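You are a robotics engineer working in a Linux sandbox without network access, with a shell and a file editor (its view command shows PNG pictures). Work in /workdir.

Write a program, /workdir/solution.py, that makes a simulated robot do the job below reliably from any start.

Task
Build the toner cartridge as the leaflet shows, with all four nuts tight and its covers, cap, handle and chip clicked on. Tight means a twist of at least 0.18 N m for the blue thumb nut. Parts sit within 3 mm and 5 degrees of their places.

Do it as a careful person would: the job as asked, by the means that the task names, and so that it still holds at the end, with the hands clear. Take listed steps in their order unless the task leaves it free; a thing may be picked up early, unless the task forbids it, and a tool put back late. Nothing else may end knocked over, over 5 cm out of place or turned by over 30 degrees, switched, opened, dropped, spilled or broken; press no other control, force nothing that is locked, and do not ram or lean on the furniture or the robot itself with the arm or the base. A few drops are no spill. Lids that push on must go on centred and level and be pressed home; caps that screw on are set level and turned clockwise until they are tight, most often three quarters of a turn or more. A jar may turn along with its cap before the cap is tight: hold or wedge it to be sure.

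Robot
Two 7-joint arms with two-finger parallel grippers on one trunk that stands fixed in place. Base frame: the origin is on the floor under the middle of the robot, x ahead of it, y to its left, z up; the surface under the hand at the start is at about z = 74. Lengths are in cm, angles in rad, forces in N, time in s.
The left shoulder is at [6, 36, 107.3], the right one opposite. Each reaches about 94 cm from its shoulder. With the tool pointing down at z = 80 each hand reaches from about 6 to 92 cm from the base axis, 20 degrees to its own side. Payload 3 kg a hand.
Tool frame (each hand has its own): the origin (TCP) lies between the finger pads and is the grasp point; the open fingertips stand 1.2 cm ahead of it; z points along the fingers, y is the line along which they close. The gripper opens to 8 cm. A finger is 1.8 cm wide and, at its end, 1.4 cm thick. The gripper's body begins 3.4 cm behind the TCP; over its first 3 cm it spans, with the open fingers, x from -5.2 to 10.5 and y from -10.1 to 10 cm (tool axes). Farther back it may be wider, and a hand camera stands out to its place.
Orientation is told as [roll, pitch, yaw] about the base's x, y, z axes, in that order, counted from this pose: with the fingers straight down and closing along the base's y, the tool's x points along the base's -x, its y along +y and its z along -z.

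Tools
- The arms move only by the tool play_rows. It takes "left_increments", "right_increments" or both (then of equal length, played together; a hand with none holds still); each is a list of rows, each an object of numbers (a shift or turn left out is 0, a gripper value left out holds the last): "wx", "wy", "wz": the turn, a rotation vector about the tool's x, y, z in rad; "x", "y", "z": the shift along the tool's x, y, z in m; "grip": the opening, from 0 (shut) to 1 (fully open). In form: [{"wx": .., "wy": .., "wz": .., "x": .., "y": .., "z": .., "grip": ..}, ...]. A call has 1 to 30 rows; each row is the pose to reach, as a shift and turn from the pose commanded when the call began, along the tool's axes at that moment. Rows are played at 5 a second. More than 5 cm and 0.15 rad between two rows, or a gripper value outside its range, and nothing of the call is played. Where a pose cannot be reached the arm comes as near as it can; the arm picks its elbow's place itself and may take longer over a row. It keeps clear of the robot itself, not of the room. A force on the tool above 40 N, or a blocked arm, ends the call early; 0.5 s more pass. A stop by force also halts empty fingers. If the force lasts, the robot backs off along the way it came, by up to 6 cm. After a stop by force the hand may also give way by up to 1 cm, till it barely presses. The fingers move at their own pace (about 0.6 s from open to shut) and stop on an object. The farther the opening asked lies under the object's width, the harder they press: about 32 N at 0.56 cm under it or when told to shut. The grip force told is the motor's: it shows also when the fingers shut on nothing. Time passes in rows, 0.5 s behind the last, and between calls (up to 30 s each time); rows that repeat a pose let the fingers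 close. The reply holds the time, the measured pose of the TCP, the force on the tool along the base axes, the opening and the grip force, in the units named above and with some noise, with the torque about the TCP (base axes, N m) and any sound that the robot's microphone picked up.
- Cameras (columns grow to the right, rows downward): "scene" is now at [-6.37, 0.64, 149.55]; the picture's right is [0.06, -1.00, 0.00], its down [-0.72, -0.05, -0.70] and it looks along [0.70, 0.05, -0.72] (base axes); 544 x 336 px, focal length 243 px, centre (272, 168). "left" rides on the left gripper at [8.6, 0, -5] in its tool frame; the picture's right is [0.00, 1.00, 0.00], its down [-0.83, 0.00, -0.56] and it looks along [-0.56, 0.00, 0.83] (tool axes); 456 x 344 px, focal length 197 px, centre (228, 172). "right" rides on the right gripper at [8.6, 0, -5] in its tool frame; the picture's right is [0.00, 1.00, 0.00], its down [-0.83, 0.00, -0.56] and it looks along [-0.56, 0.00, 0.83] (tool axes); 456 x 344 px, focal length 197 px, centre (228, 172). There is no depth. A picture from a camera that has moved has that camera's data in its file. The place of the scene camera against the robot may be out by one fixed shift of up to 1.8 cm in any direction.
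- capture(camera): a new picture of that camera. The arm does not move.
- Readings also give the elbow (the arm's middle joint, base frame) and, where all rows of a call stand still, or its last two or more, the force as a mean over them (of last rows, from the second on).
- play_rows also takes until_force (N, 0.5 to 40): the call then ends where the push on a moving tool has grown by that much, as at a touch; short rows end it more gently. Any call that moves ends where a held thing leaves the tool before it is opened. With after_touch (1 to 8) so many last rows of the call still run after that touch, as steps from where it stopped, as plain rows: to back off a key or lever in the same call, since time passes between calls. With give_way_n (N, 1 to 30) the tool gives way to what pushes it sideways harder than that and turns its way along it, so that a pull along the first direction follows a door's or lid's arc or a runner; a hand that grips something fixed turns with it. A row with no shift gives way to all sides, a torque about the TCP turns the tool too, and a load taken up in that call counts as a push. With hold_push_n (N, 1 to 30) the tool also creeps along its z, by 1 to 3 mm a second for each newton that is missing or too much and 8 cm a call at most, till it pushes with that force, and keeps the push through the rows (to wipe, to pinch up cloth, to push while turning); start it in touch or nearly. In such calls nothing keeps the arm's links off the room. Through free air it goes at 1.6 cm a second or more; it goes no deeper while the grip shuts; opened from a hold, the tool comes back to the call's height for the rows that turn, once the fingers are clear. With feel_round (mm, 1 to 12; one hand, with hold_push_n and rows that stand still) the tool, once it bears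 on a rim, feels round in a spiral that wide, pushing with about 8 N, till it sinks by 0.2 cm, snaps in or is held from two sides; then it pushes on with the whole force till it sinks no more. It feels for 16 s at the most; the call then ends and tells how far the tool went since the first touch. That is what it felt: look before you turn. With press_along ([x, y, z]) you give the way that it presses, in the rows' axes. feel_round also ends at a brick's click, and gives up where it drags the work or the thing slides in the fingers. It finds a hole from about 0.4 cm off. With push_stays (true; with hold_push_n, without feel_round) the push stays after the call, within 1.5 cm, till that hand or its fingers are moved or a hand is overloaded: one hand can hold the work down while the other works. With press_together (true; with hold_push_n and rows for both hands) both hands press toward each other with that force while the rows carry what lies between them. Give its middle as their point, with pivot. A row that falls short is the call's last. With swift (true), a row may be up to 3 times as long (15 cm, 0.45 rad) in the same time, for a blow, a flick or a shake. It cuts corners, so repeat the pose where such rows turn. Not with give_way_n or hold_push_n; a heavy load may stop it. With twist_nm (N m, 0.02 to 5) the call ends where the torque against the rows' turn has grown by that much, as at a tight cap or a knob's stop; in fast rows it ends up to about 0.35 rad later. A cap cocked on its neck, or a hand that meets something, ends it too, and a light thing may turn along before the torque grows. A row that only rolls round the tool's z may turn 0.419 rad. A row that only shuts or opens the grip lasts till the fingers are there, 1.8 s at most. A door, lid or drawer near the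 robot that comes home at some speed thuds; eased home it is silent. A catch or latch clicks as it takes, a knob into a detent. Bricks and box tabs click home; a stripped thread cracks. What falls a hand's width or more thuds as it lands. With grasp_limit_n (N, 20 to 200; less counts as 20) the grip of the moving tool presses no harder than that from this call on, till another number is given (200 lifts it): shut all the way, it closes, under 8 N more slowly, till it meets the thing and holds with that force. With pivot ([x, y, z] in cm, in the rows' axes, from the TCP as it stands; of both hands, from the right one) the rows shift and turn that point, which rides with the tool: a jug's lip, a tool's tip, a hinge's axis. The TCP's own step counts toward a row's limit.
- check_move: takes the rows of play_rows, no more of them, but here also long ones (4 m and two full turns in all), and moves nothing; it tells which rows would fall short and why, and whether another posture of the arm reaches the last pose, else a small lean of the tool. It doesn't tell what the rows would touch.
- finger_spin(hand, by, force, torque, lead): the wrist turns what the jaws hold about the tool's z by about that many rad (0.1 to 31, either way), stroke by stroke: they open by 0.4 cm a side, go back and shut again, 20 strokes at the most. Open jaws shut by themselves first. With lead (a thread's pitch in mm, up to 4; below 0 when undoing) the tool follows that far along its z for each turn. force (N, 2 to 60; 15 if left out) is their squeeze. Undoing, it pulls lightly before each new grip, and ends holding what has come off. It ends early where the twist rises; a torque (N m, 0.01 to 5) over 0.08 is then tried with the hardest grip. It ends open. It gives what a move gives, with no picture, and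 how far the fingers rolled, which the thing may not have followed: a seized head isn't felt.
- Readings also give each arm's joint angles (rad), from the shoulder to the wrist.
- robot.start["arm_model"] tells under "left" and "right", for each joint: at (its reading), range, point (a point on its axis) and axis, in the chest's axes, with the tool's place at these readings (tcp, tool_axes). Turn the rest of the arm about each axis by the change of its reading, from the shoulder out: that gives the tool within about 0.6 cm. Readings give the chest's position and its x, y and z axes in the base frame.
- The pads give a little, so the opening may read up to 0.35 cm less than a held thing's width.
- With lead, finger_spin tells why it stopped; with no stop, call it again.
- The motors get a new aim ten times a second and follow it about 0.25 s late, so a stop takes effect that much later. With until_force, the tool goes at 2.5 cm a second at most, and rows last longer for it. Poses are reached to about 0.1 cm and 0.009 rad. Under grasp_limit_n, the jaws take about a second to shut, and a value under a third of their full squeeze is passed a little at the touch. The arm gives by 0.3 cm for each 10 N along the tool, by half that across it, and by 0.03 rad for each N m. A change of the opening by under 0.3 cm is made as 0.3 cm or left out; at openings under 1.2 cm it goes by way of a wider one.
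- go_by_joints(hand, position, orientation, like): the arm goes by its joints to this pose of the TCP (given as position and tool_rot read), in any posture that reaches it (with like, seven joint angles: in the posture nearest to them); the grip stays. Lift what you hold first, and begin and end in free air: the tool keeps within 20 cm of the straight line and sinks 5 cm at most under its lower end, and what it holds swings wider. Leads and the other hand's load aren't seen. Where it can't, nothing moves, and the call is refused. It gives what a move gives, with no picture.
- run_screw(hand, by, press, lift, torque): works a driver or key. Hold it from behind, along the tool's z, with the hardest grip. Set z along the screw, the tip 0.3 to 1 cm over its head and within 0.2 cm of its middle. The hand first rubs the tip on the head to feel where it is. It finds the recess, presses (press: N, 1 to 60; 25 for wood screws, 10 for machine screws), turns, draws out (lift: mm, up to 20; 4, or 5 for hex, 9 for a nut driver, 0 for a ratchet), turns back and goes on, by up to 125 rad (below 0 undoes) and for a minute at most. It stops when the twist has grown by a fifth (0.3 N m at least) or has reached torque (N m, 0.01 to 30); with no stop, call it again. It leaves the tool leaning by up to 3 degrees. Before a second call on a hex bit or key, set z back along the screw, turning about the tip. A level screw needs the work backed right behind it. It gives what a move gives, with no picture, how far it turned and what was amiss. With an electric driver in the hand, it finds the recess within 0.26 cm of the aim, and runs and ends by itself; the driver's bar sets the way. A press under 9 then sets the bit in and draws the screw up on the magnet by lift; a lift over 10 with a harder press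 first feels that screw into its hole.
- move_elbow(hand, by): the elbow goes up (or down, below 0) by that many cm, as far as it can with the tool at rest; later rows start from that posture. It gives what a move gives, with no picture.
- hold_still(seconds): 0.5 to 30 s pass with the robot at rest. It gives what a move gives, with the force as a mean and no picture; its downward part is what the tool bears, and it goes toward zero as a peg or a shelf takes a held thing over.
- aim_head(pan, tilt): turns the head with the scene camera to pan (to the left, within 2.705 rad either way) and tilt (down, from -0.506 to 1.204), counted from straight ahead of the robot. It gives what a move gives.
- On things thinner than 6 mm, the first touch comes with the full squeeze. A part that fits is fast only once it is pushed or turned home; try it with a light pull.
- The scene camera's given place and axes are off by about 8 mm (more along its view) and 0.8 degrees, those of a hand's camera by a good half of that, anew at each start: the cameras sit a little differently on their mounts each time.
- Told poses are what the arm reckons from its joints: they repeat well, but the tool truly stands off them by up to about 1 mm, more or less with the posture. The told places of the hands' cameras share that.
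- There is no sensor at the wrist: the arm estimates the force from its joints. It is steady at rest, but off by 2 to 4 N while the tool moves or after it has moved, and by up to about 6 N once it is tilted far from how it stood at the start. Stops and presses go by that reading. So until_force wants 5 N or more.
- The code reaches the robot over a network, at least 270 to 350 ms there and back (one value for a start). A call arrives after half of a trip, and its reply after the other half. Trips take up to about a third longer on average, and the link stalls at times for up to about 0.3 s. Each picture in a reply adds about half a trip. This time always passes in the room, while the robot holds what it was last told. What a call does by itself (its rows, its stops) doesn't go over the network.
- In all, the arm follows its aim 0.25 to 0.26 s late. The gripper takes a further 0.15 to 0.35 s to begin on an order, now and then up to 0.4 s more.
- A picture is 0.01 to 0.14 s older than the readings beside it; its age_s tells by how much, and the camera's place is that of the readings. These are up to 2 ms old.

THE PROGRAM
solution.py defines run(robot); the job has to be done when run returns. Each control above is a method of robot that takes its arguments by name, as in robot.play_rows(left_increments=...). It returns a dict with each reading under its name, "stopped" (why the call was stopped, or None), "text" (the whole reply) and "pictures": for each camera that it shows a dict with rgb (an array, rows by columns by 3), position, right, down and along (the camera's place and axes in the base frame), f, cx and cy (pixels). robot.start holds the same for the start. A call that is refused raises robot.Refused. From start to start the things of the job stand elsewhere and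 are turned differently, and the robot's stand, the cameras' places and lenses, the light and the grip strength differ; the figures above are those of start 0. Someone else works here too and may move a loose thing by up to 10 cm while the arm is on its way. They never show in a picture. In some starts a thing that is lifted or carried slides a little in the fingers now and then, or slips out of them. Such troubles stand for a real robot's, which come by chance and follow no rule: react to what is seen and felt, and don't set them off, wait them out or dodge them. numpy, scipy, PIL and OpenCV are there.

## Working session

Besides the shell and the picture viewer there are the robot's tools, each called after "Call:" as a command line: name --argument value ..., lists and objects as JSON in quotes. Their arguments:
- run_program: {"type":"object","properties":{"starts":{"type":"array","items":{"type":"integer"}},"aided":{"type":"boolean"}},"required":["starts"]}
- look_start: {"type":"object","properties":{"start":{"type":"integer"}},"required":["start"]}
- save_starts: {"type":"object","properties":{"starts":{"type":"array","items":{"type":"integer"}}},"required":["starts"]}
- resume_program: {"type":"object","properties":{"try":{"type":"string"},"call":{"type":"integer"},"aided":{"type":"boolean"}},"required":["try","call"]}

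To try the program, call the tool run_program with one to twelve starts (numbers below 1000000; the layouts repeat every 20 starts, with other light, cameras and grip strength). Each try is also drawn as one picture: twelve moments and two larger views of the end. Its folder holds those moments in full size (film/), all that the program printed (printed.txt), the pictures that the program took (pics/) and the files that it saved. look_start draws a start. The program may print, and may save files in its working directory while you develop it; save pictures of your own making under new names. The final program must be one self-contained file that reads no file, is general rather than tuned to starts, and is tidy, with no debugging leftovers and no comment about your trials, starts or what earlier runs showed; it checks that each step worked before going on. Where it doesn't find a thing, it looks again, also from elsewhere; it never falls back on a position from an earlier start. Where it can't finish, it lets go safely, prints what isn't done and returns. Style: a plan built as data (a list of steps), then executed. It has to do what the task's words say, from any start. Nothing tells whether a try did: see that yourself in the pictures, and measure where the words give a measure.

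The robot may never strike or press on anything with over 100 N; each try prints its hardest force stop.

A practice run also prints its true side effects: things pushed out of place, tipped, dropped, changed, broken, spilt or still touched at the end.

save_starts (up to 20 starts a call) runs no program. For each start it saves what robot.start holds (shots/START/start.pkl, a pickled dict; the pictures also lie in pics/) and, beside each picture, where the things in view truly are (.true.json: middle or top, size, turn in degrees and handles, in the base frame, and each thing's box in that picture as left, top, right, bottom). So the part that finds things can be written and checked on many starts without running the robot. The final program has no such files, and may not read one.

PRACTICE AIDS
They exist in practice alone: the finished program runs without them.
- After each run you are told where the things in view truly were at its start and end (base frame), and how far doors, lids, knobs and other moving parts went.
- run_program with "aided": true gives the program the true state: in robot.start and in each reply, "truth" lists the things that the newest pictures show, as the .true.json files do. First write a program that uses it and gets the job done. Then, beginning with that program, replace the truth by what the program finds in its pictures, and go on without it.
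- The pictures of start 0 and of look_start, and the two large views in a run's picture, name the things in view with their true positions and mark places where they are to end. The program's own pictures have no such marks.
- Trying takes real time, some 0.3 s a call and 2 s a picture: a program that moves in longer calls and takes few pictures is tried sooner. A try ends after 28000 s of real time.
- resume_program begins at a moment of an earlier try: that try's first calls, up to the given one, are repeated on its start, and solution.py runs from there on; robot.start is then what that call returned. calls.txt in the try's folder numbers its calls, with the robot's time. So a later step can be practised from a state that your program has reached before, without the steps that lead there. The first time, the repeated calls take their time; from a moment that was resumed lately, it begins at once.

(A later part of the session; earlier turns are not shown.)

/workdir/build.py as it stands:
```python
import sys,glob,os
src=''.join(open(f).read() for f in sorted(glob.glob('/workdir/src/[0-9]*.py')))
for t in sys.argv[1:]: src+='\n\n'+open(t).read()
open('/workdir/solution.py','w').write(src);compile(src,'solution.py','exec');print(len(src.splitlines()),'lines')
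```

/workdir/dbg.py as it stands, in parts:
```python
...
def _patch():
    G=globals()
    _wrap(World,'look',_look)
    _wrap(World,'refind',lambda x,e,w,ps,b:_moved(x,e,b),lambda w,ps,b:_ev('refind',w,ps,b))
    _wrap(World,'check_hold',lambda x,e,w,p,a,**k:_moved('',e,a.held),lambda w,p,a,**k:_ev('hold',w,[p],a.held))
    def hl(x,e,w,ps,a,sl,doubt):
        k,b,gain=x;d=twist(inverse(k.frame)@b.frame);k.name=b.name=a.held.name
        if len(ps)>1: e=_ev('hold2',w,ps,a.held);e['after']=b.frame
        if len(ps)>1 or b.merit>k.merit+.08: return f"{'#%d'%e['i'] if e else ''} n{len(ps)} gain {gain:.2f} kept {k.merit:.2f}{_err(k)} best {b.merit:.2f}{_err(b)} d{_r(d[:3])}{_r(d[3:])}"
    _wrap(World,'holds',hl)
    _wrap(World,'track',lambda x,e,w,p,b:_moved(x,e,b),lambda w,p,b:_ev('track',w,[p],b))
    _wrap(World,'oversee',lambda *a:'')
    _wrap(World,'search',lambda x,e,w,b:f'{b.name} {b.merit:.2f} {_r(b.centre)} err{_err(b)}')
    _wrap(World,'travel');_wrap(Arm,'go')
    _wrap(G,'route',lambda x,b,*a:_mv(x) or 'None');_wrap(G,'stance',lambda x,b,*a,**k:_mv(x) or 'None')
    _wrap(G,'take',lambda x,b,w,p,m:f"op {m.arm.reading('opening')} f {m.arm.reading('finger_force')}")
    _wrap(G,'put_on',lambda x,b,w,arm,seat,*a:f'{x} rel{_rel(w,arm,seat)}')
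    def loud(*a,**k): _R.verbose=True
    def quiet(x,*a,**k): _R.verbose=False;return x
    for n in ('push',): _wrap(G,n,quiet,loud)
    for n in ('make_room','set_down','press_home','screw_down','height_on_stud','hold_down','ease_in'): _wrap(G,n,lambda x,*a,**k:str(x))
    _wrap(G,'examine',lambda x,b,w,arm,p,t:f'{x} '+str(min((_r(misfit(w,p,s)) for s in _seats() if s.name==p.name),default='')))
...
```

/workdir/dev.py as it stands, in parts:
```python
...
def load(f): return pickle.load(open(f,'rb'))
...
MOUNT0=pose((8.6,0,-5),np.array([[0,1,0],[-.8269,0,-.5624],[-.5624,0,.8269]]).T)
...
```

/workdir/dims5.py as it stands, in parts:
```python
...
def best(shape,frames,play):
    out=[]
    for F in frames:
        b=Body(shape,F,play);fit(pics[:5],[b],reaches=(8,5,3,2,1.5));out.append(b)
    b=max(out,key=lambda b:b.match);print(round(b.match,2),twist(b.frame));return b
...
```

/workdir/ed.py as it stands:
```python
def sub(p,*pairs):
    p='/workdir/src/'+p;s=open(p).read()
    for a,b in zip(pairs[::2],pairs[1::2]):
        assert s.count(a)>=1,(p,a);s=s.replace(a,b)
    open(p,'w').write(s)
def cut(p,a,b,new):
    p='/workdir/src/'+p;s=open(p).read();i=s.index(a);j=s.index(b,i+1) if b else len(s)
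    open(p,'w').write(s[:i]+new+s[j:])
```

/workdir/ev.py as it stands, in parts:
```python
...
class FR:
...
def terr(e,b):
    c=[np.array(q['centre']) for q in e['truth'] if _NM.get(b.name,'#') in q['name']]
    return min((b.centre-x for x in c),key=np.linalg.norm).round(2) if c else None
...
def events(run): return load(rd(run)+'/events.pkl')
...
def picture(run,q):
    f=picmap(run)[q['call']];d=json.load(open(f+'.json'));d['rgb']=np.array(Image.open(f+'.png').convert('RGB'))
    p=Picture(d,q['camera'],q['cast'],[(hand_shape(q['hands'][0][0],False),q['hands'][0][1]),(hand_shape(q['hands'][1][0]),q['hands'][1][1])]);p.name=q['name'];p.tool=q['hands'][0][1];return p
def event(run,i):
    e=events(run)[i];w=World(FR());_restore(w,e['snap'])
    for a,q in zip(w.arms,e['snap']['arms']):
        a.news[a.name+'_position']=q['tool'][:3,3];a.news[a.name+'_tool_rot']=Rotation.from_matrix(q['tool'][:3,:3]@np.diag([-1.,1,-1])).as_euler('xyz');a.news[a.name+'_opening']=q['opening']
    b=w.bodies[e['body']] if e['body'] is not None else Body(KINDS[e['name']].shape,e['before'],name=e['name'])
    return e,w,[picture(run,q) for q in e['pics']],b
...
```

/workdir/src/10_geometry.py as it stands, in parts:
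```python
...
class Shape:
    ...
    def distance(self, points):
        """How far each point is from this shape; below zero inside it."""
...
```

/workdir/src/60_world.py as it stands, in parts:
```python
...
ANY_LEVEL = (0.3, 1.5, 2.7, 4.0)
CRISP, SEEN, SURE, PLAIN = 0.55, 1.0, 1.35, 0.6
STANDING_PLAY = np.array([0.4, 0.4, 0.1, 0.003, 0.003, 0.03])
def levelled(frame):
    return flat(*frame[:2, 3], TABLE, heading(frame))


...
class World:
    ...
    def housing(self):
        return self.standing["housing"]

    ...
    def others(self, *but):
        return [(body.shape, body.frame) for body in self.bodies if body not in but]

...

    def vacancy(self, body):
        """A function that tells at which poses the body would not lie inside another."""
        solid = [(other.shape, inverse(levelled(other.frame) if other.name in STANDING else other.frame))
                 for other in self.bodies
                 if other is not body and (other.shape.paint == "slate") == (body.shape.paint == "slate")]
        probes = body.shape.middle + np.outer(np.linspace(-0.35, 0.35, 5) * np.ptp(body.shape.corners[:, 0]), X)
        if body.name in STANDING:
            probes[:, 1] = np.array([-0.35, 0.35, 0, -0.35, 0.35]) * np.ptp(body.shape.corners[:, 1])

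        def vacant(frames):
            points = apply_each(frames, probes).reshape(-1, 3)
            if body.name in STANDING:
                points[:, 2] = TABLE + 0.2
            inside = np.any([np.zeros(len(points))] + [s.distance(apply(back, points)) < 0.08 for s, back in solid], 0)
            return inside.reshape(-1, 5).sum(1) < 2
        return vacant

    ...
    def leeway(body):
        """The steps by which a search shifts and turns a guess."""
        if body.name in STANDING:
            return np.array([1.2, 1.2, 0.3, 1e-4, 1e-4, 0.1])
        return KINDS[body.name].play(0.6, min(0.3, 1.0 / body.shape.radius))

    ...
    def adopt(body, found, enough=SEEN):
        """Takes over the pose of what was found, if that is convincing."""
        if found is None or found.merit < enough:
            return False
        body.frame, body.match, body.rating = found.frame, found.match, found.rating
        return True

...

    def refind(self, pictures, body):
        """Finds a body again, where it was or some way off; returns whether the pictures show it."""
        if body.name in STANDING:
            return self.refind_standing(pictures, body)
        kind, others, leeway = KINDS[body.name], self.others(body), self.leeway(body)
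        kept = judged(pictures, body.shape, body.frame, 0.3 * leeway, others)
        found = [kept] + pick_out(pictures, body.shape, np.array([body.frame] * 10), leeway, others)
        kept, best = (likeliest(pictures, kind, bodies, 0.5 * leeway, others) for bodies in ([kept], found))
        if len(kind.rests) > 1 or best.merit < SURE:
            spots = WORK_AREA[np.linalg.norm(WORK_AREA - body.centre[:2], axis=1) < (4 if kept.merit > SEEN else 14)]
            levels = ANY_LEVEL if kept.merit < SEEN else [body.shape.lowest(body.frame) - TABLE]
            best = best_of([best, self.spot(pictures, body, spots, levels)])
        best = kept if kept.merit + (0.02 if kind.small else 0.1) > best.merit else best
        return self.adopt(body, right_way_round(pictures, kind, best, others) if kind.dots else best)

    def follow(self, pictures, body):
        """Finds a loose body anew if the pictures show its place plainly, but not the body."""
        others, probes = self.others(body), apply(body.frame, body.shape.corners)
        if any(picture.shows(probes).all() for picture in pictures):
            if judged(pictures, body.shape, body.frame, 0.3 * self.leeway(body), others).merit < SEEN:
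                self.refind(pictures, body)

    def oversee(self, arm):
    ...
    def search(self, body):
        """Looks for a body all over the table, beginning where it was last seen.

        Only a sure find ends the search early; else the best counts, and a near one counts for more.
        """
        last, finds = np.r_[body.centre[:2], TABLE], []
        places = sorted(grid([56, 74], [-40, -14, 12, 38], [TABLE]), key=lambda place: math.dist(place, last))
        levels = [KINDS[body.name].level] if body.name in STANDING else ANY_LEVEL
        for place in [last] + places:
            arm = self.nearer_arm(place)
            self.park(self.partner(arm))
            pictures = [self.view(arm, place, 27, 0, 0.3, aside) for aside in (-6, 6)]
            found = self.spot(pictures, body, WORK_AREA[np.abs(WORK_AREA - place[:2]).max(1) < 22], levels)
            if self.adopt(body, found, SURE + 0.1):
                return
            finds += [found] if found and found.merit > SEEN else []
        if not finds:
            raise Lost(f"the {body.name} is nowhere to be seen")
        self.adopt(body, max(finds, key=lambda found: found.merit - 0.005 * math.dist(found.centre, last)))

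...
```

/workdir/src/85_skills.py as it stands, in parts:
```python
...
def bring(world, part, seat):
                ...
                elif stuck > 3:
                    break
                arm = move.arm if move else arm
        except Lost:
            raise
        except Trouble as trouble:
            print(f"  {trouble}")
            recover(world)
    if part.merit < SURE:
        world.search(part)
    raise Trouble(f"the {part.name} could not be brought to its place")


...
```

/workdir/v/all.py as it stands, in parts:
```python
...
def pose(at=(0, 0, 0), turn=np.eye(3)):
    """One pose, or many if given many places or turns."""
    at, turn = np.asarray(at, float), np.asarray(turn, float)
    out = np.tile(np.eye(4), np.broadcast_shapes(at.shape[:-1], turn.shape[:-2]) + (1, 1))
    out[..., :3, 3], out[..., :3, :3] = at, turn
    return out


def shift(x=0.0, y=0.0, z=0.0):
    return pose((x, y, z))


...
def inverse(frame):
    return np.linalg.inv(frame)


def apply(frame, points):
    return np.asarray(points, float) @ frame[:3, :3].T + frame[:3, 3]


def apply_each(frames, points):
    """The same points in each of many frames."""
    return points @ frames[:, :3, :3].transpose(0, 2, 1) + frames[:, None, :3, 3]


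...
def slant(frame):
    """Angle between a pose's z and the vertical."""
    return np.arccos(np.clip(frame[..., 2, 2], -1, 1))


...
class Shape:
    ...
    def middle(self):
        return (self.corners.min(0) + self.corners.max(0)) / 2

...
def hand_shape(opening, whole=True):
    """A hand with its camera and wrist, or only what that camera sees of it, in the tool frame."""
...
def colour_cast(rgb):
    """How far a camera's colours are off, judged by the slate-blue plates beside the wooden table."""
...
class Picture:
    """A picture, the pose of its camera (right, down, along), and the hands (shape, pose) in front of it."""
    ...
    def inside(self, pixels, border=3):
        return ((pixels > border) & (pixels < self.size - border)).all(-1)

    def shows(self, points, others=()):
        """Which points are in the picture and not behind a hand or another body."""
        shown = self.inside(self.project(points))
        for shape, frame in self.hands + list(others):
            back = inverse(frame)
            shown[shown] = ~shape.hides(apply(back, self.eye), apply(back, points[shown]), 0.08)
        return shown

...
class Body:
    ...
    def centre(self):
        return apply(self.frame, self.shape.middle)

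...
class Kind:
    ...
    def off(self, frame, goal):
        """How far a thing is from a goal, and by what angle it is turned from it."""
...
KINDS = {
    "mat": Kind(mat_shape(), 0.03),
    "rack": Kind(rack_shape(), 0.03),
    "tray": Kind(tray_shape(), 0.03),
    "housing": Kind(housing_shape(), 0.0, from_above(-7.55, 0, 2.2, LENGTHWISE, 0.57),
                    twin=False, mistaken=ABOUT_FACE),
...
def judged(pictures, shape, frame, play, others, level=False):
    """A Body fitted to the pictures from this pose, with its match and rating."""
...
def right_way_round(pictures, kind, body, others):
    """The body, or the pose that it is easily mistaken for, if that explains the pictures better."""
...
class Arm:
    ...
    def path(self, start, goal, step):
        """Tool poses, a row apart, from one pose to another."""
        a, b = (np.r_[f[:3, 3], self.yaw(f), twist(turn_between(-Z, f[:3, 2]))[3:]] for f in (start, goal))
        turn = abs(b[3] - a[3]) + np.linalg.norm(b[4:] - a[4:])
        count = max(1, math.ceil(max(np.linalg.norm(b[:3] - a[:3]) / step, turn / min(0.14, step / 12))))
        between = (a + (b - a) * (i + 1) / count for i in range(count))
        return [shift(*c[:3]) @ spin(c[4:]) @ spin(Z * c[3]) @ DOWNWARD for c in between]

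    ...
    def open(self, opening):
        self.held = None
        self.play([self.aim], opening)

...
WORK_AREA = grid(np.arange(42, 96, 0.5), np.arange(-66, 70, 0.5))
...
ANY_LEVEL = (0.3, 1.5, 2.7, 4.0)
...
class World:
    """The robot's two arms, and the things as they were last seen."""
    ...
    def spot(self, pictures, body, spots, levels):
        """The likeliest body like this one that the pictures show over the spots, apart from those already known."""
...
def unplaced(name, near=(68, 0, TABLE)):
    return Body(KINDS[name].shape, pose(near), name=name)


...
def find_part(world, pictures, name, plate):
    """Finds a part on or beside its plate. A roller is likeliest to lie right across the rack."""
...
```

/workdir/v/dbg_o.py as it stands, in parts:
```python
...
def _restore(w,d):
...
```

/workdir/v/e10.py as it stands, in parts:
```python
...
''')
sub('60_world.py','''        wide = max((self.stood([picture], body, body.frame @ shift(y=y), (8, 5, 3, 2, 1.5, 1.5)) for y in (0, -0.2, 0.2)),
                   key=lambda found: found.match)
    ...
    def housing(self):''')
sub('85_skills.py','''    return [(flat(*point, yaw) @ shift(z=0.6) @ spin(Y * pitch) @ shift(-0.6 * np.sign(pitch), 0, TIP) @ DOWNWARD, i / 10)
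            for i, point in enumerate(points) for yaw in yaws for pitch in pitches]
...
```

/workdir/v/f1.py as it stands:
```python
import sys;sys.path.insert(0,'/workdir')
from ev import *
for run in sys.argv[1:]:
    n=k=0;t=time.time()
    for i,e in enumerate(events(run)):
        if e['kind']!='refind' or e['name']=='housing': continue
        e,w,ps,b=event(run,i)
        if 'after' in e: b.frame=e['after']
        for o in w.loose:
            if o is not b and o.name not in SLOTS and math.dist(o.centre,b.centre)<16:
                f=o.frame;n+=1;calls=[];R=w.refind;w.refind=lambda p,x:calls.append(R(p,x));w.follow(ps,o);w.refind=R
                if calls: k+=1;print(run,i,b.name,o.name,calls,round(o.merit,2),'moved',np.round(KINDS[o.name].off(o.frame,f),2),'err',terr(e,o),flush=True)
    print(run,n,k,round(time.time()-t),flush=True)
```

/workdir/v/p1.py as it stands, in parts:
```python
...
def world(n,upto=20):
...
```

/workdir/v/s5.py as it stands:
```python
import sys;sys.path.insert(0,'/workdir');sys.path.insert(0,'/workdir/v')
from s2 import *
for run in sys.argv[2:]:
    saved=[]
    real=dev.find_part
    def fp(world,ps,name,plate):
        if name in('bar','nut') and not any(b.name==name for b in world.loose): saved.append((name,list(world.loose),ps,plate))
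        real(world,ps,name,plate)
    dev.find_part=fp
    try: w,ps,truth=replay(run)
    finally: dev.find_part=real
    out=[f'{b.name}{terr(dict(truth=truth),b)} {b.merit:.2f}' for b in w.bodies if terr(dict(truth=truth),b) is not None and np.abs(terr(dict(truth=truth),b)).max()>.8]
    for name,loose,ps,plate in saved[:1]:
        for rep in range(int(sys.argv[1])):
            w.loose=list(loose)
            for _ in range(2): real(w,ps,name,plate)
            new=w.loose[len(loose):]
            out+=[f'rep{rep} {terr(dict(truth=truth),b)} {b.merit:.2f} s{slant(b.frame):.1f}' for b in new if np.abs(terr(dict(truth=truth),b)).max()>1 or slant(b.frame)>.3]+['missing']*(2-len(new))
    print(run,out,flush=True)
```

View /workdir/v/e.png

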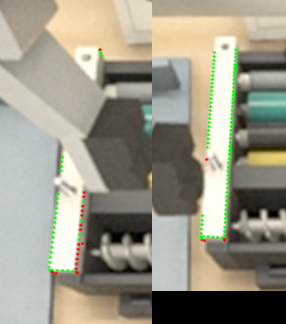

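```bash
cd /workdir && cat > v/f3.py <<'E'
import sys;sys.path.insert(0,'/workdir')
from ev import *
def pics(d,fs):
    out=[]
    for f in fs:
        j=json.load(open(f'{d}/pics/{f}.json'));j['rgb']=np.array(Image.open(f'{d}/pics/{f}.png').convert('RGB'))
        cam=pose(j['position'],Rotation.from_matrix(np.stack([j['right'],j['down'],j['along']],1)).as_matrix())
        first=f"{d}/pics/{'002_right' if 'right' in f else '004_left'}.png"
        out.append(Picture(j,cam,colour_cast(np.array(Image.open(first).convert('RGB'))),[(hand_shape(8.0,False),cam@inverse(MOUNT0))]))
    return out
w=World(FR())
for fs,c in ((('171_left','173_left'),(56,38)),(('180_left','182_left'),(57,59)),(('211_left','213_left'),(50,67))):
    ps=pics('runs/035_start1014',fs)
    for name in ('bar','metering','auger','developer','chip'):
        b=w.spot(ps,unplaced(name),WORK_AREA[np.abs(WORK_AREA-c).max(1)<22],ANY_LEVEL);print(fs[0],name,b and (round(float(b.merit),2),b.centre.round(0).tolist()),end='; ')
    print()
d=load('runs/036_start1017/states.pkl')[7]['snap'];_restore(w,d)
ps=pics('runs/035_start1017',('188_right','190_right'))
for p in ps: p.camera=p.hands[0][1]@MOUNT0
b=min((b for b in w.loose if b.name=='bar'),key=lambda b:abs(b.centre[1]+27))
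for _ in range(4):
    f=w.spot(ps,b,WORK_AREA[np.abs(WORK_AREA-(68,-27)).max(1)<22],ANY_LEVEL);print(round(float(f.merit),2),f.centre.round(1),round(slant(f.frame),2))
E
python3 v/f3.py
```

```text
171_left bar (1.11, [57.0, 60.0, 75.0]); 171_left metering (0.53, [62.0, 61.0, 75.0]); 171_left auger (1.23, [62.0, 60.0, 75.0]); 171_left developer (0.64, [77.0, 16.0, 81.0]); 171_left chip (1.05, [50.0, 60.0, 76.0]); 
180_left bar (1.23, [50.0, 70.0, 75.0]); 180_left metering (0.45, [61.0, 61.0, 75.0]); 180_left auger (1.17, [64.0, 60.0, 75.0]); 180_left developer (0.46, [39.0, 39.0, 76.0]); 180_left chip (0.91, [50.0, 61.0, 74.0]); 
211_left bar (1.17, [50.0, 67.0, 75.0]); 211_left metering (0.73, [47.0, 54.0, 78.0]); 211_left auger (1.04, [64.0, 60.0, 75.0]); 211_left developer (0.44, [68.0, 45.0, 77.0]); 211_left chip (0.72, [67.0, 60.0, 78.0]); 
Traceback (most recent call last):
  File "/workdir/v/f3.py", line 17, in <module>
    d=load('runs/036_start1017/states.pkl')[7]['snap'];_restore(w,d)
                                                       ^^^^^^^^
NameError: name '_restore' is not defined
```

```bash
cd /workdir && python3 - <<'E'
import sys;sys.path.insert(0,'/workdir')
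from ed import *
sub('60_world.py','CRISP, SEEN, SURE, PLAIN = 0.55, 1.0, 1.35, 0.6','CRISP, SEEN, SURE, CERTAIN, PLAIN = 0.55, 1.0, 1.35, 1.45, 0.6',
'self.adopt(body, found, SURE + 0.1)','self.adopt(body, found, CERTAIN)',
'Only a sure find ends','Only a certain find ends',
'    def refind(self, pictures, body):','    def refind(self, pictures, body, enough=SEEN):',
'others) if kind.dots else best)','others) if kind.dots else best, enough)',
'''        others, probes = self.others(body), apply(body.frame, body.shape.corners)
        if any(picture.shows(probes).all() for picture in pictures):
            if judged(pictures, body.shape, body.frame, 0.3 * self.leeway(body), others).merit < SEEN:
                self.refind(pictures, body)
''','''        others, corners = self.others(body), apply(body.frame, body.shape.corners)
        if (any(picture.shows(corners).all() and picture.shows(body.centre[None], others)[0] for picture in pictures)
                and judged(pictures, body.shape, body.frame, 0.3 * self.leeway(body), others).merit < SEEN):
            self.refind(pictures, body, CERTAIN)
''')
sub('85_skills.py','    if part.merit < SURE:\n        world.search(part)','    if part.merit < CERTAIN:\n        world.search(part)')
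E
sed -i 's/^from ev import \*/from ev import *\nfrom ev import _restore/; s/for fs,c in (.*):$/for fs,c in ():/' v/f3.py; python3 v/f3.py
sed -i 's/lambda p,x:calls.append(R(p,x))/lambda *a:calls.append(R(*a))/' v/f1.py; python3 v/f1.py 30_65 30_76
sed -i 's/lambda x,e,w,ps,b:_moved(x,e,b),lambda w,ps,b:_ev/lambda x,e,w,ps,b,*a:_moved(x,e,b),lambda w,ps,b,*a:_ev/' dbg.py
cat > v/f4.py <<'E'
# the moved handle of 35_1016
import sys;sys.path.insert(0,'/workdir');sys.path.insert(0,'/workdir/v')
exec(open('/workdir/v/f3.py').read().split('w=World')[0])
w=World(FR());d='runs/035_start1016'
ps=pics(d,('002_right','009_right'))
for name in('mat',):
    b=unplaced(name);w.adopt(b,w.spot(ps[:1],b,WORK_AREA,[.03]),.8);b.frame=levelled(b.frame);w.standing[name]=b
for name in('handle','chip','cap'): find_part(w,ps,name,w.standing['mat'])
print([(b.name,b.centre.round(1),round(float(b.merit),2)) for b in w.loose])
ps=pics(d,('545_right','547_right'))
for b in w.loose: w.follow(ps,b)
print([(b.name,b.centre.round(1),round(float(b.merit),2)) for b in w.loose])
E
python3 v/f4.py
```

```text
2.13 [ 56.5 -39.2  75.1] 0.0
2.13 [ 56.5 -39.2  75.1] 0.0
2.15 [ 56.5 -39.2  75.1] 0.0
2.14 [ 56.5 -39.2  75.1] 0.0
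30_65 19 developer nut [False] 0.0 moved [0. 0.] err [-0.1   0.37 -1.15]
30_65 20 developer nut [True] 1.57 moved [1.17 1.57] err [ 0.04  0.01 -0.04]
30_65 21 developer nut [False] 0.0 moved [0. 0.] err [-0.1   0.37 -1.15]
30_65 22 charge nut [True] 1.5 moved [1.25 1.57] err [0.08 0.   0.04]
30_65 24 developer nut [True] 1.67 moved [1.25 1.57] err [ 0.06 -0.01  0.04]
30_65 25 drum nut [True] 1.6 moved [1.19 1.57] err [ 0.06 -0.01 -0.03]
30_65 27 developer nut [True] 1.87 moved [0.96 1.57] err [ 4.22  1.1  -0.25]
30_65 41 7 14
30_76 85 nut nut [True] 1.84 moved [0.37 0.93] err [ 0.09 -0.01 -0.1 ]
30_76 43 1 6
[('handle', array([50.9, -0.5, 75.5]), 1.69), ('chip', array([50.7,  9.6, 75.3]), 1.23), ('cap', array([ 53.5, -14.4,  75.6]), 1.97)]
[('handle', array([52.3,  3. , 76.1]), 1.83), ('chip', array([50.9,  9.4, 75.5]), 1.48), ('cap', array([ 53.5, -14.4,  75.6]), 1.97)]
```

```bash
cd /workdir && python3 - <<'E'
import sys;sys.path.insert(0,'/workdir')
from ed import *
sub('60_world.py','''    def vacancy(self, body):
        """A function that tells at which poses the body would not lie inside another."""
''','''    def unclaimed(self, body, frames):
        """At which of the poses a body would not just be another of its kind, loose or mounted, seen anew."""
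        known = [other.frame for other in self.loose if other is not body and other.name == body.name]
        known += [self.housing.frame @ shift(z=height) @ seat.frame
                  for seat, height in self.mounted.items() if seat.name == body.name]
        here, there = (apply_each(np.reshape(f, (-1, 4, 4)), body.shape.middle[None])[:, 0] for f in (frames, known))
        return (np.linalg.norm(here[:, None] - there, axis=2) > 1.3).all(1)

    def vacancy(self, body):
        """A function that tells at which poses the body would not lie inside another."""
''','return inside.reshape(-1, 5).sum(1) < 2','return (inside.reshape(-1, 5).sum(1) < 2) & self.unclaimed(body, frames)',
'''        return self.adopt(body, right_way_round(pictures, kind, best, others) if kind.dots else best, enough)''',
'''        best = right_way_round(pictures, kind, best, others) if kind.dots else best
        return self.unclaimed(body, best.frame).all() and self.adopt(body, best, enough)''')
E
python3 v/f3.py; sed -i 's/p.camera=p.hands\[0\]\[1\]@MOUNT0/p.camera=p.camera@inverse(TOLD)@w.right.mount/' v/f3.py; sed -i "s/^ps=pics('runs\/035_start1017'/st=json.load(open('runs\/036_start1017\/pics\/210_right.json'));e=load('runs\/036_start1017\/events.pkl')[2];TOLD=inverse(e['pics'][0]['hands'][0][1])@pose(st['position'],Rotation.from_matrix(np.stack([st['right'],st['down'],st['along']],1)).as_matrix());print(twist(inverse(TOLD)@w.right.mount))\n&/" v/f3.py; python3 v/f3.py
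```

```text
1.72 [ 55.  -39.2  75.1] 0.0
1.71 [ 55.  -39.2  75.1] 0.0
1.67 [ 55.6 -39.2  75.1] 0.0
1.68 [ 72.3 -30.1  75.4] 1.44
[-0.509  0.031 -0.668 -0.004 -0.004 -0.008]
1.83 [ 72.6 -30.7  76.1] 1.44
1.86 [ 72.3 -30.7  76.2] 1.44
1.86 [ 72.3 -30.7  76.2] 1.44
1.83 [ 72.6 -30.7  76.1] 1.7
```

```bash
cd /workdir && python3 - <<'E'
import sys;sys.path.insert(0,'/workdir')
from ed import *
sub('60_world.py','''        here, there = (apply_each(np.reshape(f, (-1, 4, 4)), body.shape.middle[None])[:, 0] for f in (frames, known))
        return (np.linalg.norm(here[:, None] - there, axis=2) > 1.3).all(1)
''','''        middles = apply_each(frames, body.shape.middle[None])[:, 0]
        return np.all([body.shape.distance(apply(inverse(frame), middles)) > 0.35 for frame in known], axis=0)
''','self.unclaimed(body, best.frame).all()','self.unclaimed(body, best.frame[None]).all()')
E
sed -n 252,263p src/10_geometry.py; python3 v/f3.py; (python3 v/s5.py 1 30_64 30_67 30_66 30_65 32_60 > v/a.txt 2>&1 &) ; cat > v/f5.py <<'E'
import sys;sys.path.insert(0,'/workdir')
from ev import *
for run in sys.argv[1:]:
    out=[];n=0
    for i,e in enumerate(events(run)):
        if e['kind']!='refind' or e['name']=='housing' or 'after' not in e: continue
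        e,w,ps,b=event(run,i);n+=1
        ok=w.refind(ps,b);d=KINDS[b.name].off(b.frame,e['after'])
        if d[0]>.15 or d[1]>.06 or not ok: out.append(f"{i} {b.name} {ok} {b.merit:.2f} {d[0]:.2f}/{d[1]:.2f} err{terr(e,b)}")
    print(run,n,'; '.join(out),flush=True)
E
python3 v/f5.py 32_63 32_75; cat v/a.txt
```

```text
    def distance(self, points):
        """How far each point is from this shape; below zero inside it."""
        middles, halves = self.boxes.mean(1), (self.boxes[:, 1] - self.boxes[:, 0]) / 2
        gaps = [np.abs(points.T[:, None] - middles.T[..., None]) - halves.T[..., None]]
        for centre, axis, span, radius, _ in self.rods:
            offset = np.roll((points - centre).T, -axis, 0)
            axial = np.abs(offset[0] - (span[0] + span[1]) / 2) - (span[1] - span[0]) / 2
            gaps.append(np.array([np.hypot(offset[1], offset[2]) - radius, axial, np.minimum(axial, 0)])[:, None])
        gaps = np.concatenate(gaps, 1)
        return (np.sqrt((np.maximum(gaps, 0) ** 2).sum(0)) + np.minimum(gaps.max(0), 0)).min(0)

[-0.509  0.031 -0.668 -0.004 -0.004 -0.008]
1.87 [ 72.6 -30.7  76.1] 1.44
1.88 [ 72.3 -30.7  76.2] 1.44
1.88 [ 72.3 -30.7  76.2] 1.44
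1.85 [ 72.7 -30.7  76.2] 1.44
32_63 41 144 chip True 1.54 0.09/1.69 errNone
32_75 37 
30_64 []
30_67 []
```

```bash
cd /workdir && sleep 20; cat v/a.txt; python3 build.py && cp solution.py old/clean_v2.py && awk 'length>120{print FILENAME": "FNR}' solution.py; python3 -m pyflakes solution.py 2>&1 | head; diff old/clean_v1.py solution.py | grep '^>' | cut -c1-130 | head -120; cat v/last.py; python3 v/last.py 035 0 8
```

```text
30_64 []
30_67 []
30_66 ['rep0 [ 0.09 -0.35 -0.36] 1.91 s0.5']
2371 lines
python3.13: No module named pyflakes
> def lying_grips(z, width, half, x=0.0):
>     """Grips on the top and the foot of a part that lies on its side, to move it to a freer place."""
>     return [Grip(shift(z=z) @ spin(-rest) @ grip.frame, width, grip.cost + 1 + 0.1 * abs(x))
>             for rest in (ON_SIDE, OTHER_SIDE) for grip in from_above(x, 0, 0.15 - half, (0, math.pi), width)]
>                 + spare_grips((-5.5, 5.2), 0.15, 1.4)
>                 + [grip for x in (0, -4.5, 4.5) for half in (0.65, 0.2) for grip in lying_grips(0.395, 0.79, half, x)],
>                 (UPRIGHT, ON_SIDE, OTHER_SIDE), twin=False, mistaken=ABOUT_FACE,
>                 dots=tuple((x, 0, 0.79) for x in BAR_HOLES)),
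> def guesses(pictures, kind, shape, rests, spots, levels, vacant, count=40):
>     """The likeliest poses of a thing that lies in one of the rests, on one of the levels, over one of the spots."""
>     turned = np.concatenate([spin(np.outer(yaws, Z)) @ kind.lying(rest) for rest in rests])
> CRISP, SEEN, SURE, CERTAIN, PLAIN = 0.55, 1.0, 1.35, 1.45, 0.6
>     def unclaimed(self, body, frames):
>         """At which of the poses a body would not just be another of its kind, loose or mounted, seen anew."""
>         known = [other.frame for other in self.loose if other is not body and other.name == body.name]
>         known += [self.housing.frame @ shift(z=height) @ seat.frame
>                   for seat, height in self.mounted.items() if seat.name == body.name]
>         middles = apply_each(frames, body.shape.middle[None])[:, 0]
>         return np.all([body.shape.distance(apply(inverse(frame), middles)) > 0.35 for frame in known], axis=0)
> 
>         solid = [(other.shape, inverse(levelled(other.frame) if other.name in STANDING else other.frame))
>                  for other in self.bodies
>                  if other is not body and (other.shape.paint == "slate") == (body.shape.paint == "slate")]
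>             return (inside.reshape(-1, 5).sum(1) < 2) & self.unclaimed(body, frames)
>         found = []
>         for rests in [kind.rests] if kind.small else [[rest] for rest in kind.rests]:
>             frames = guesses(pictures, kind, body.shape, rests, spots, levels, vacant)
>             level = pick_out(pictures, body.shape, frames, leeway, others, vacant, level=True)
>             found += level
>             if level and body.name not in STANDING:
>                 found += pick_out(pictures, body.shape, np.array([b.frame for b in level] * 3), leeway, others, vacant)
>     def refind(self, pictures, body, enough=SEEN):
>         if len(kind.rests) > 1 or best.merit < SURE:
>         best = right_way_round(pictures, kind, best, others) if kind.dots else best
>         return self.unclaimed(body, best.frame[None]).all() and self.adopt(body, best, enough)
> 
>     def follow(self, pictures, body):
>         """Finds a loose body anew if the pictures show its place plainly, but not the body."""
>         others, corners = self.others(body), apply(body.frame, body.shape.corners)
>         if (any(picture.shows(corners).all() and picture.shows(body.centre[None], others)[0] for picture in pictures)
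>                 and judged(pictures, body.shape, body.frame, 0.3 * self.leeway(body), others).merit < SEEN):
>             self.refind(pictures, body, CERTAIN)
>         """Looks for a body all over the table, beginning where it was last seen.
> 
>         Only a certain find ends the search early; else the best counts, and a near one counts for more.
>         """
>         last, finds = np.r_[body.centre[:2], TABLE], []
>         places = sorted(grid([56, 74], [-40, -14, 12, 38], [TABLE]), key=lambda place: math.dist(place, last))
>         for place in [last] + places:
>             found = self.spot(pictures, body, WORK_AREA[np.abs(WORK_AREA - place[:2]).max(1) < 22], levels)
>             if self.adopt(body, found, CERTAIN):
>             finds += [found] if found and found.merit > SEEN else []
>         if not finds:
>             raise Lost(f"the {body.name} is nowhere to be seen")
>         self.adopt(body, max(finds, key=lambda found: found.merit - 0.005 * math.dist(found.centre, last)))
> def is_on_edge(part):
>     """Whether a part is a bar on its narrow side."""
>     return part.name == "bar" and abs(part.frame[2, 1]) > 0.7
> 
> 
>     """Poses in which a long part lies steady and clear of all else, and what each costs.
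> 
>     A bar on its narrow side stays so, with room to be tipped over.
>     """
>     rest, room = (ON_SIDE * np.sign(part.frame[2, 1]), 2.0) if is_on_edge(part) else (UPRIGHT, 0.0)
>     lying, height_at = KINDS[part.name].lying(rest), relief(world, part)
>     length, width = apply(lying, part.shape.corners).max(0)[:2] + [0, room]
>     if is_on_edge(part):
>         return move_away(world, part, frames, costs)
> def look_round(world, aside):
>     wide = [world.view(arm, (68, y, TABLE), 37, 0, 0.4, aside) for arm, y in ((right, -16), (left, 27))]
> def survey(world):
>     """Looks round, and again from other places while several parts are missing. The rest is sought when needed."""
>     mounts = [arm.mount for arm in world.arms]
>     for aside in (0, -6, 6):
>         world.left.mount, world.right.mount = mounts
>         look_round(world, aside)
>         if len(world.loose) >= sum(map(len, LOADS.values())) - 2:
>             return
> 
> 
>     """Looks closely at a part from two places, and at what is near it; returns whether it is seen.
>     for other in world.loose:
>         if other is not part and other.name not in SLOTS and math.dist(other.centre, part.centre) < 16:
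>             world.follow(pictures, other)
> def tip_over(world, arm, opening=2.6):
>     """Lets go of a bar that stands on its narrow side, and tips it flat with an upward stroke of one fingertip."""
>     part, foot = arm.held, arm.held.shape.lowest(arm.held.frame)
>     arm.open(opening)
>     level = shift(z=foot + 0.7 - hand_shape(opening).lowest(arm.aim)) @ arm.aim
>     obstacles, across = Obstacles(world.others(part)), unit(arm.aim[:3, 1] * [1, 1, 0])
>     way = max((across, -across), key=lambda way: obstacles.gap(hand_shape(opening), pose(2 * way) @ level))
>     start = pose((opening / 2 - 0.55) * way) @ level
>     arm.play(arm.path(arm.aim, start, 0.3) + arm.path(start, pose(1.3 * way + 0.8 * Z) @ start, 0.15), until_force=8)
>     arm.back_off()
>     part.frame = flat(*(part.centre + 1.1 * way)[:2], foot, heading(part.frame))
> 
> 
>     if is_on_edge(part):
>         return tip_over(world, arm)
>     if part.merit < CERTAIN:
>         world.search(part)
import sys,glob,os,cv2,numpy as np
ims=[]
for d in sorted(glob.glob(f'/workdir/runs/{sys.argv[1]}*')):
    f=sorted((x for x in glob.glob(d+'/pics/*.png')),key=lambda x:int(os.path.basename(x).split('_')[0]))
    row=[cv2.resize(cv2.imread(x)[::-1,::-1],None,fx=1.3,fy=1.3,interpolation=cv2.INTER_CUBIC) for x in f[-2:]]
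    im=np.ascontiguousarray(np.hstack(row)[20:400]);cv2.putText(im,d[-4:],(5,25),0,.9,(0,255,255),2);ims.append(im)
a,b=int(sys.argv[2]),int(sys.argv[3])
cv2.imwrite('/workdir/v/e.png',np.vstack(ims[a:b]))
```

View /workdir/v/e.png

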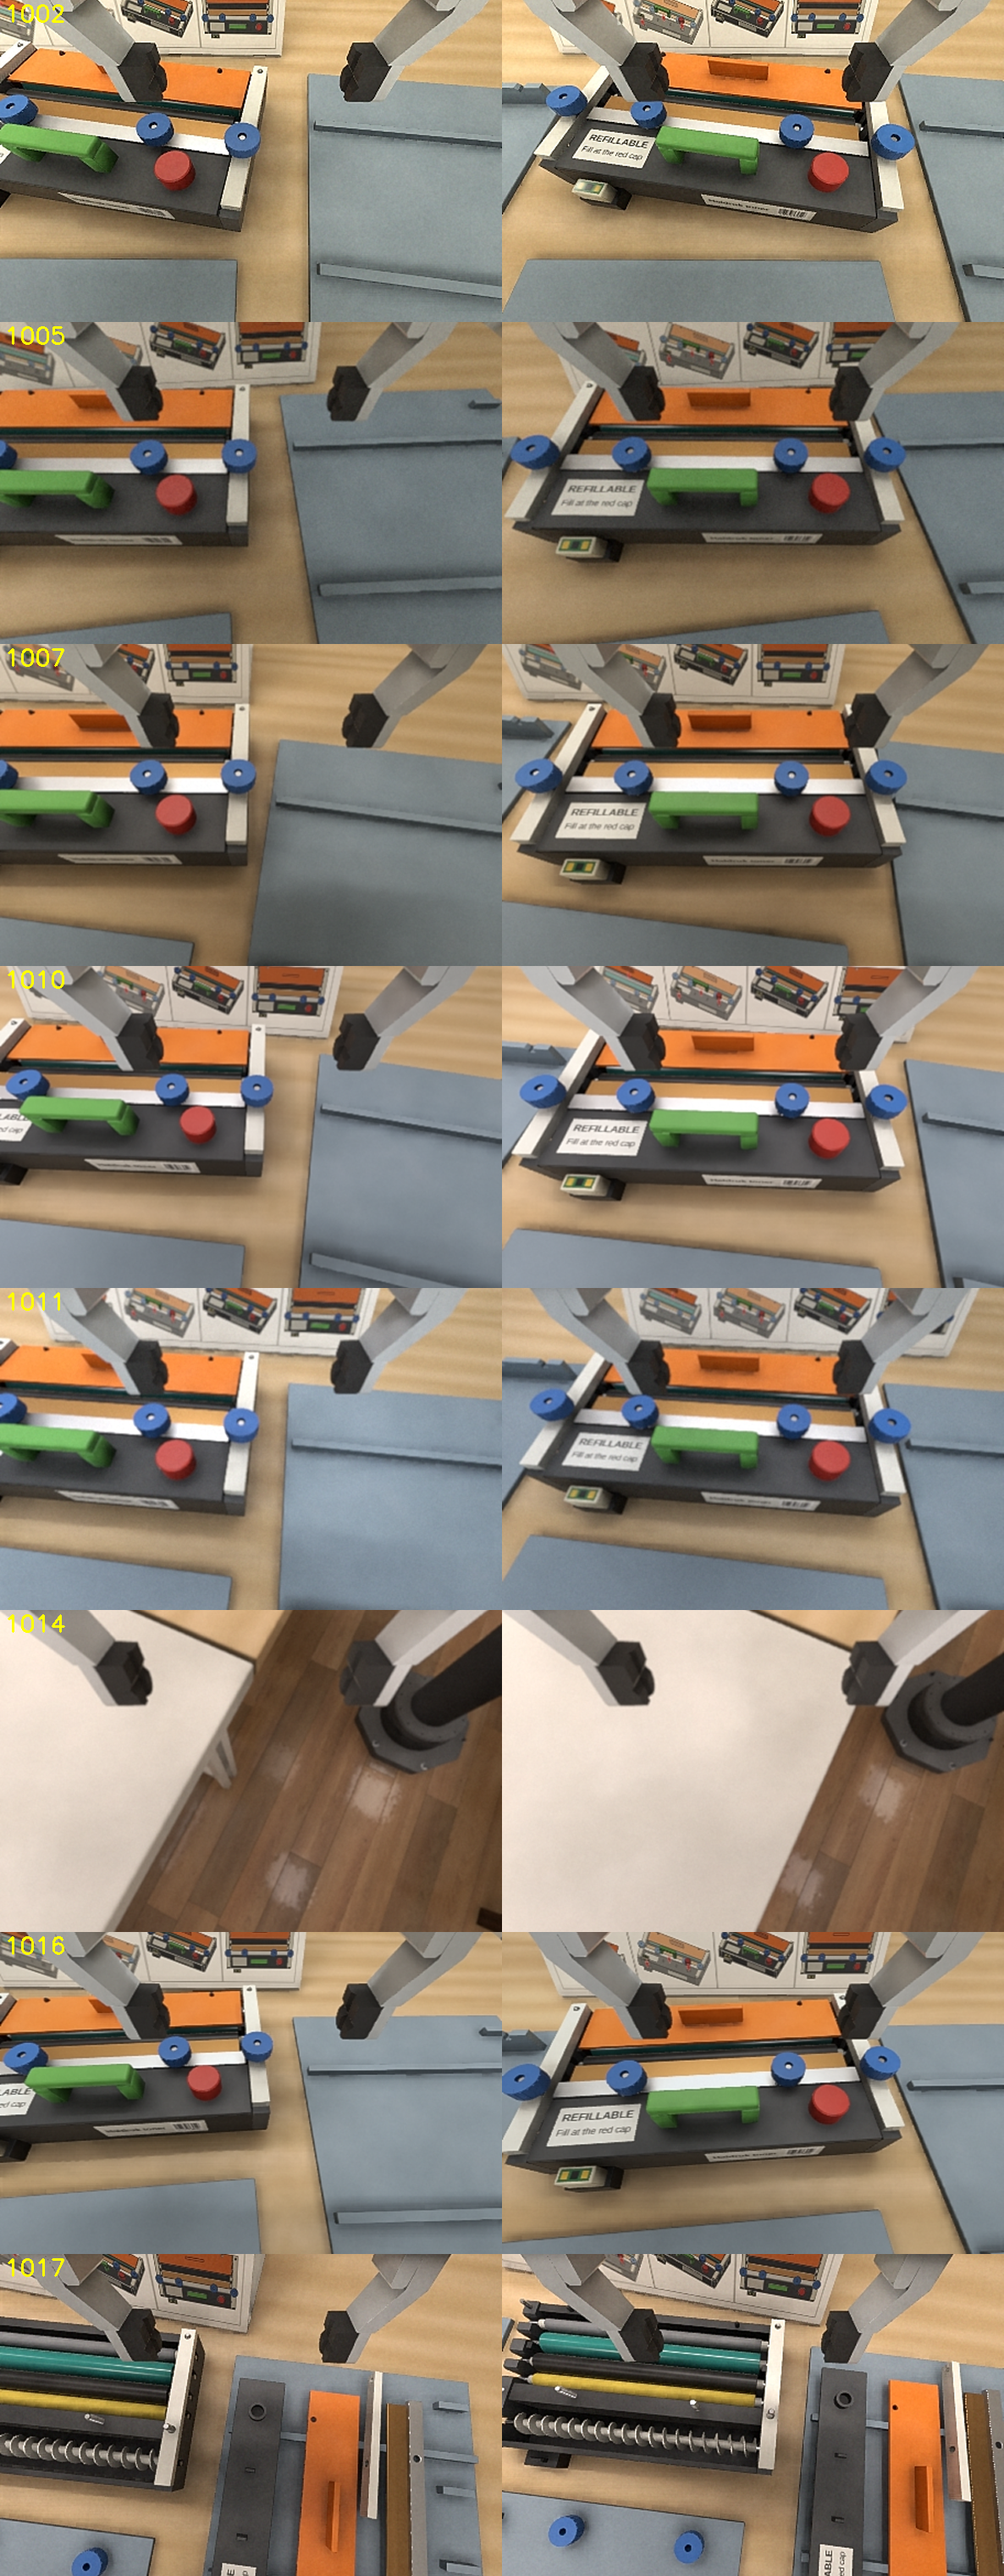

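```bash
cd /workdir && python3 build.py && cmp solution.py old/clean_v2.py && wc -l solution.py && python3 -c "import ast;ast.parse(open('solution.py').read());print('ok')" && ls
```

```text
2371 lines
2371 solution.py
ok
ba.py
build.py
cal203.pkl
dbg.py
dev.py
dims1.py
dims2.py
dims3.py
dims4.py
dims5.py
dims6.py
dry.py
ed.py
ev.py
g.py
lg.sh
lib0.py
m.py
off.py
old
only.sh
pal.py
pics
resume.py
runs
shots
solution.py
src
start0
t1.py
t2.py
t3.py
t4.py
t5.py
t6.py
v
views1.py
x1.py
x2.py
x3.py
x4.py
x5.py
x6.py
xlib.py
```

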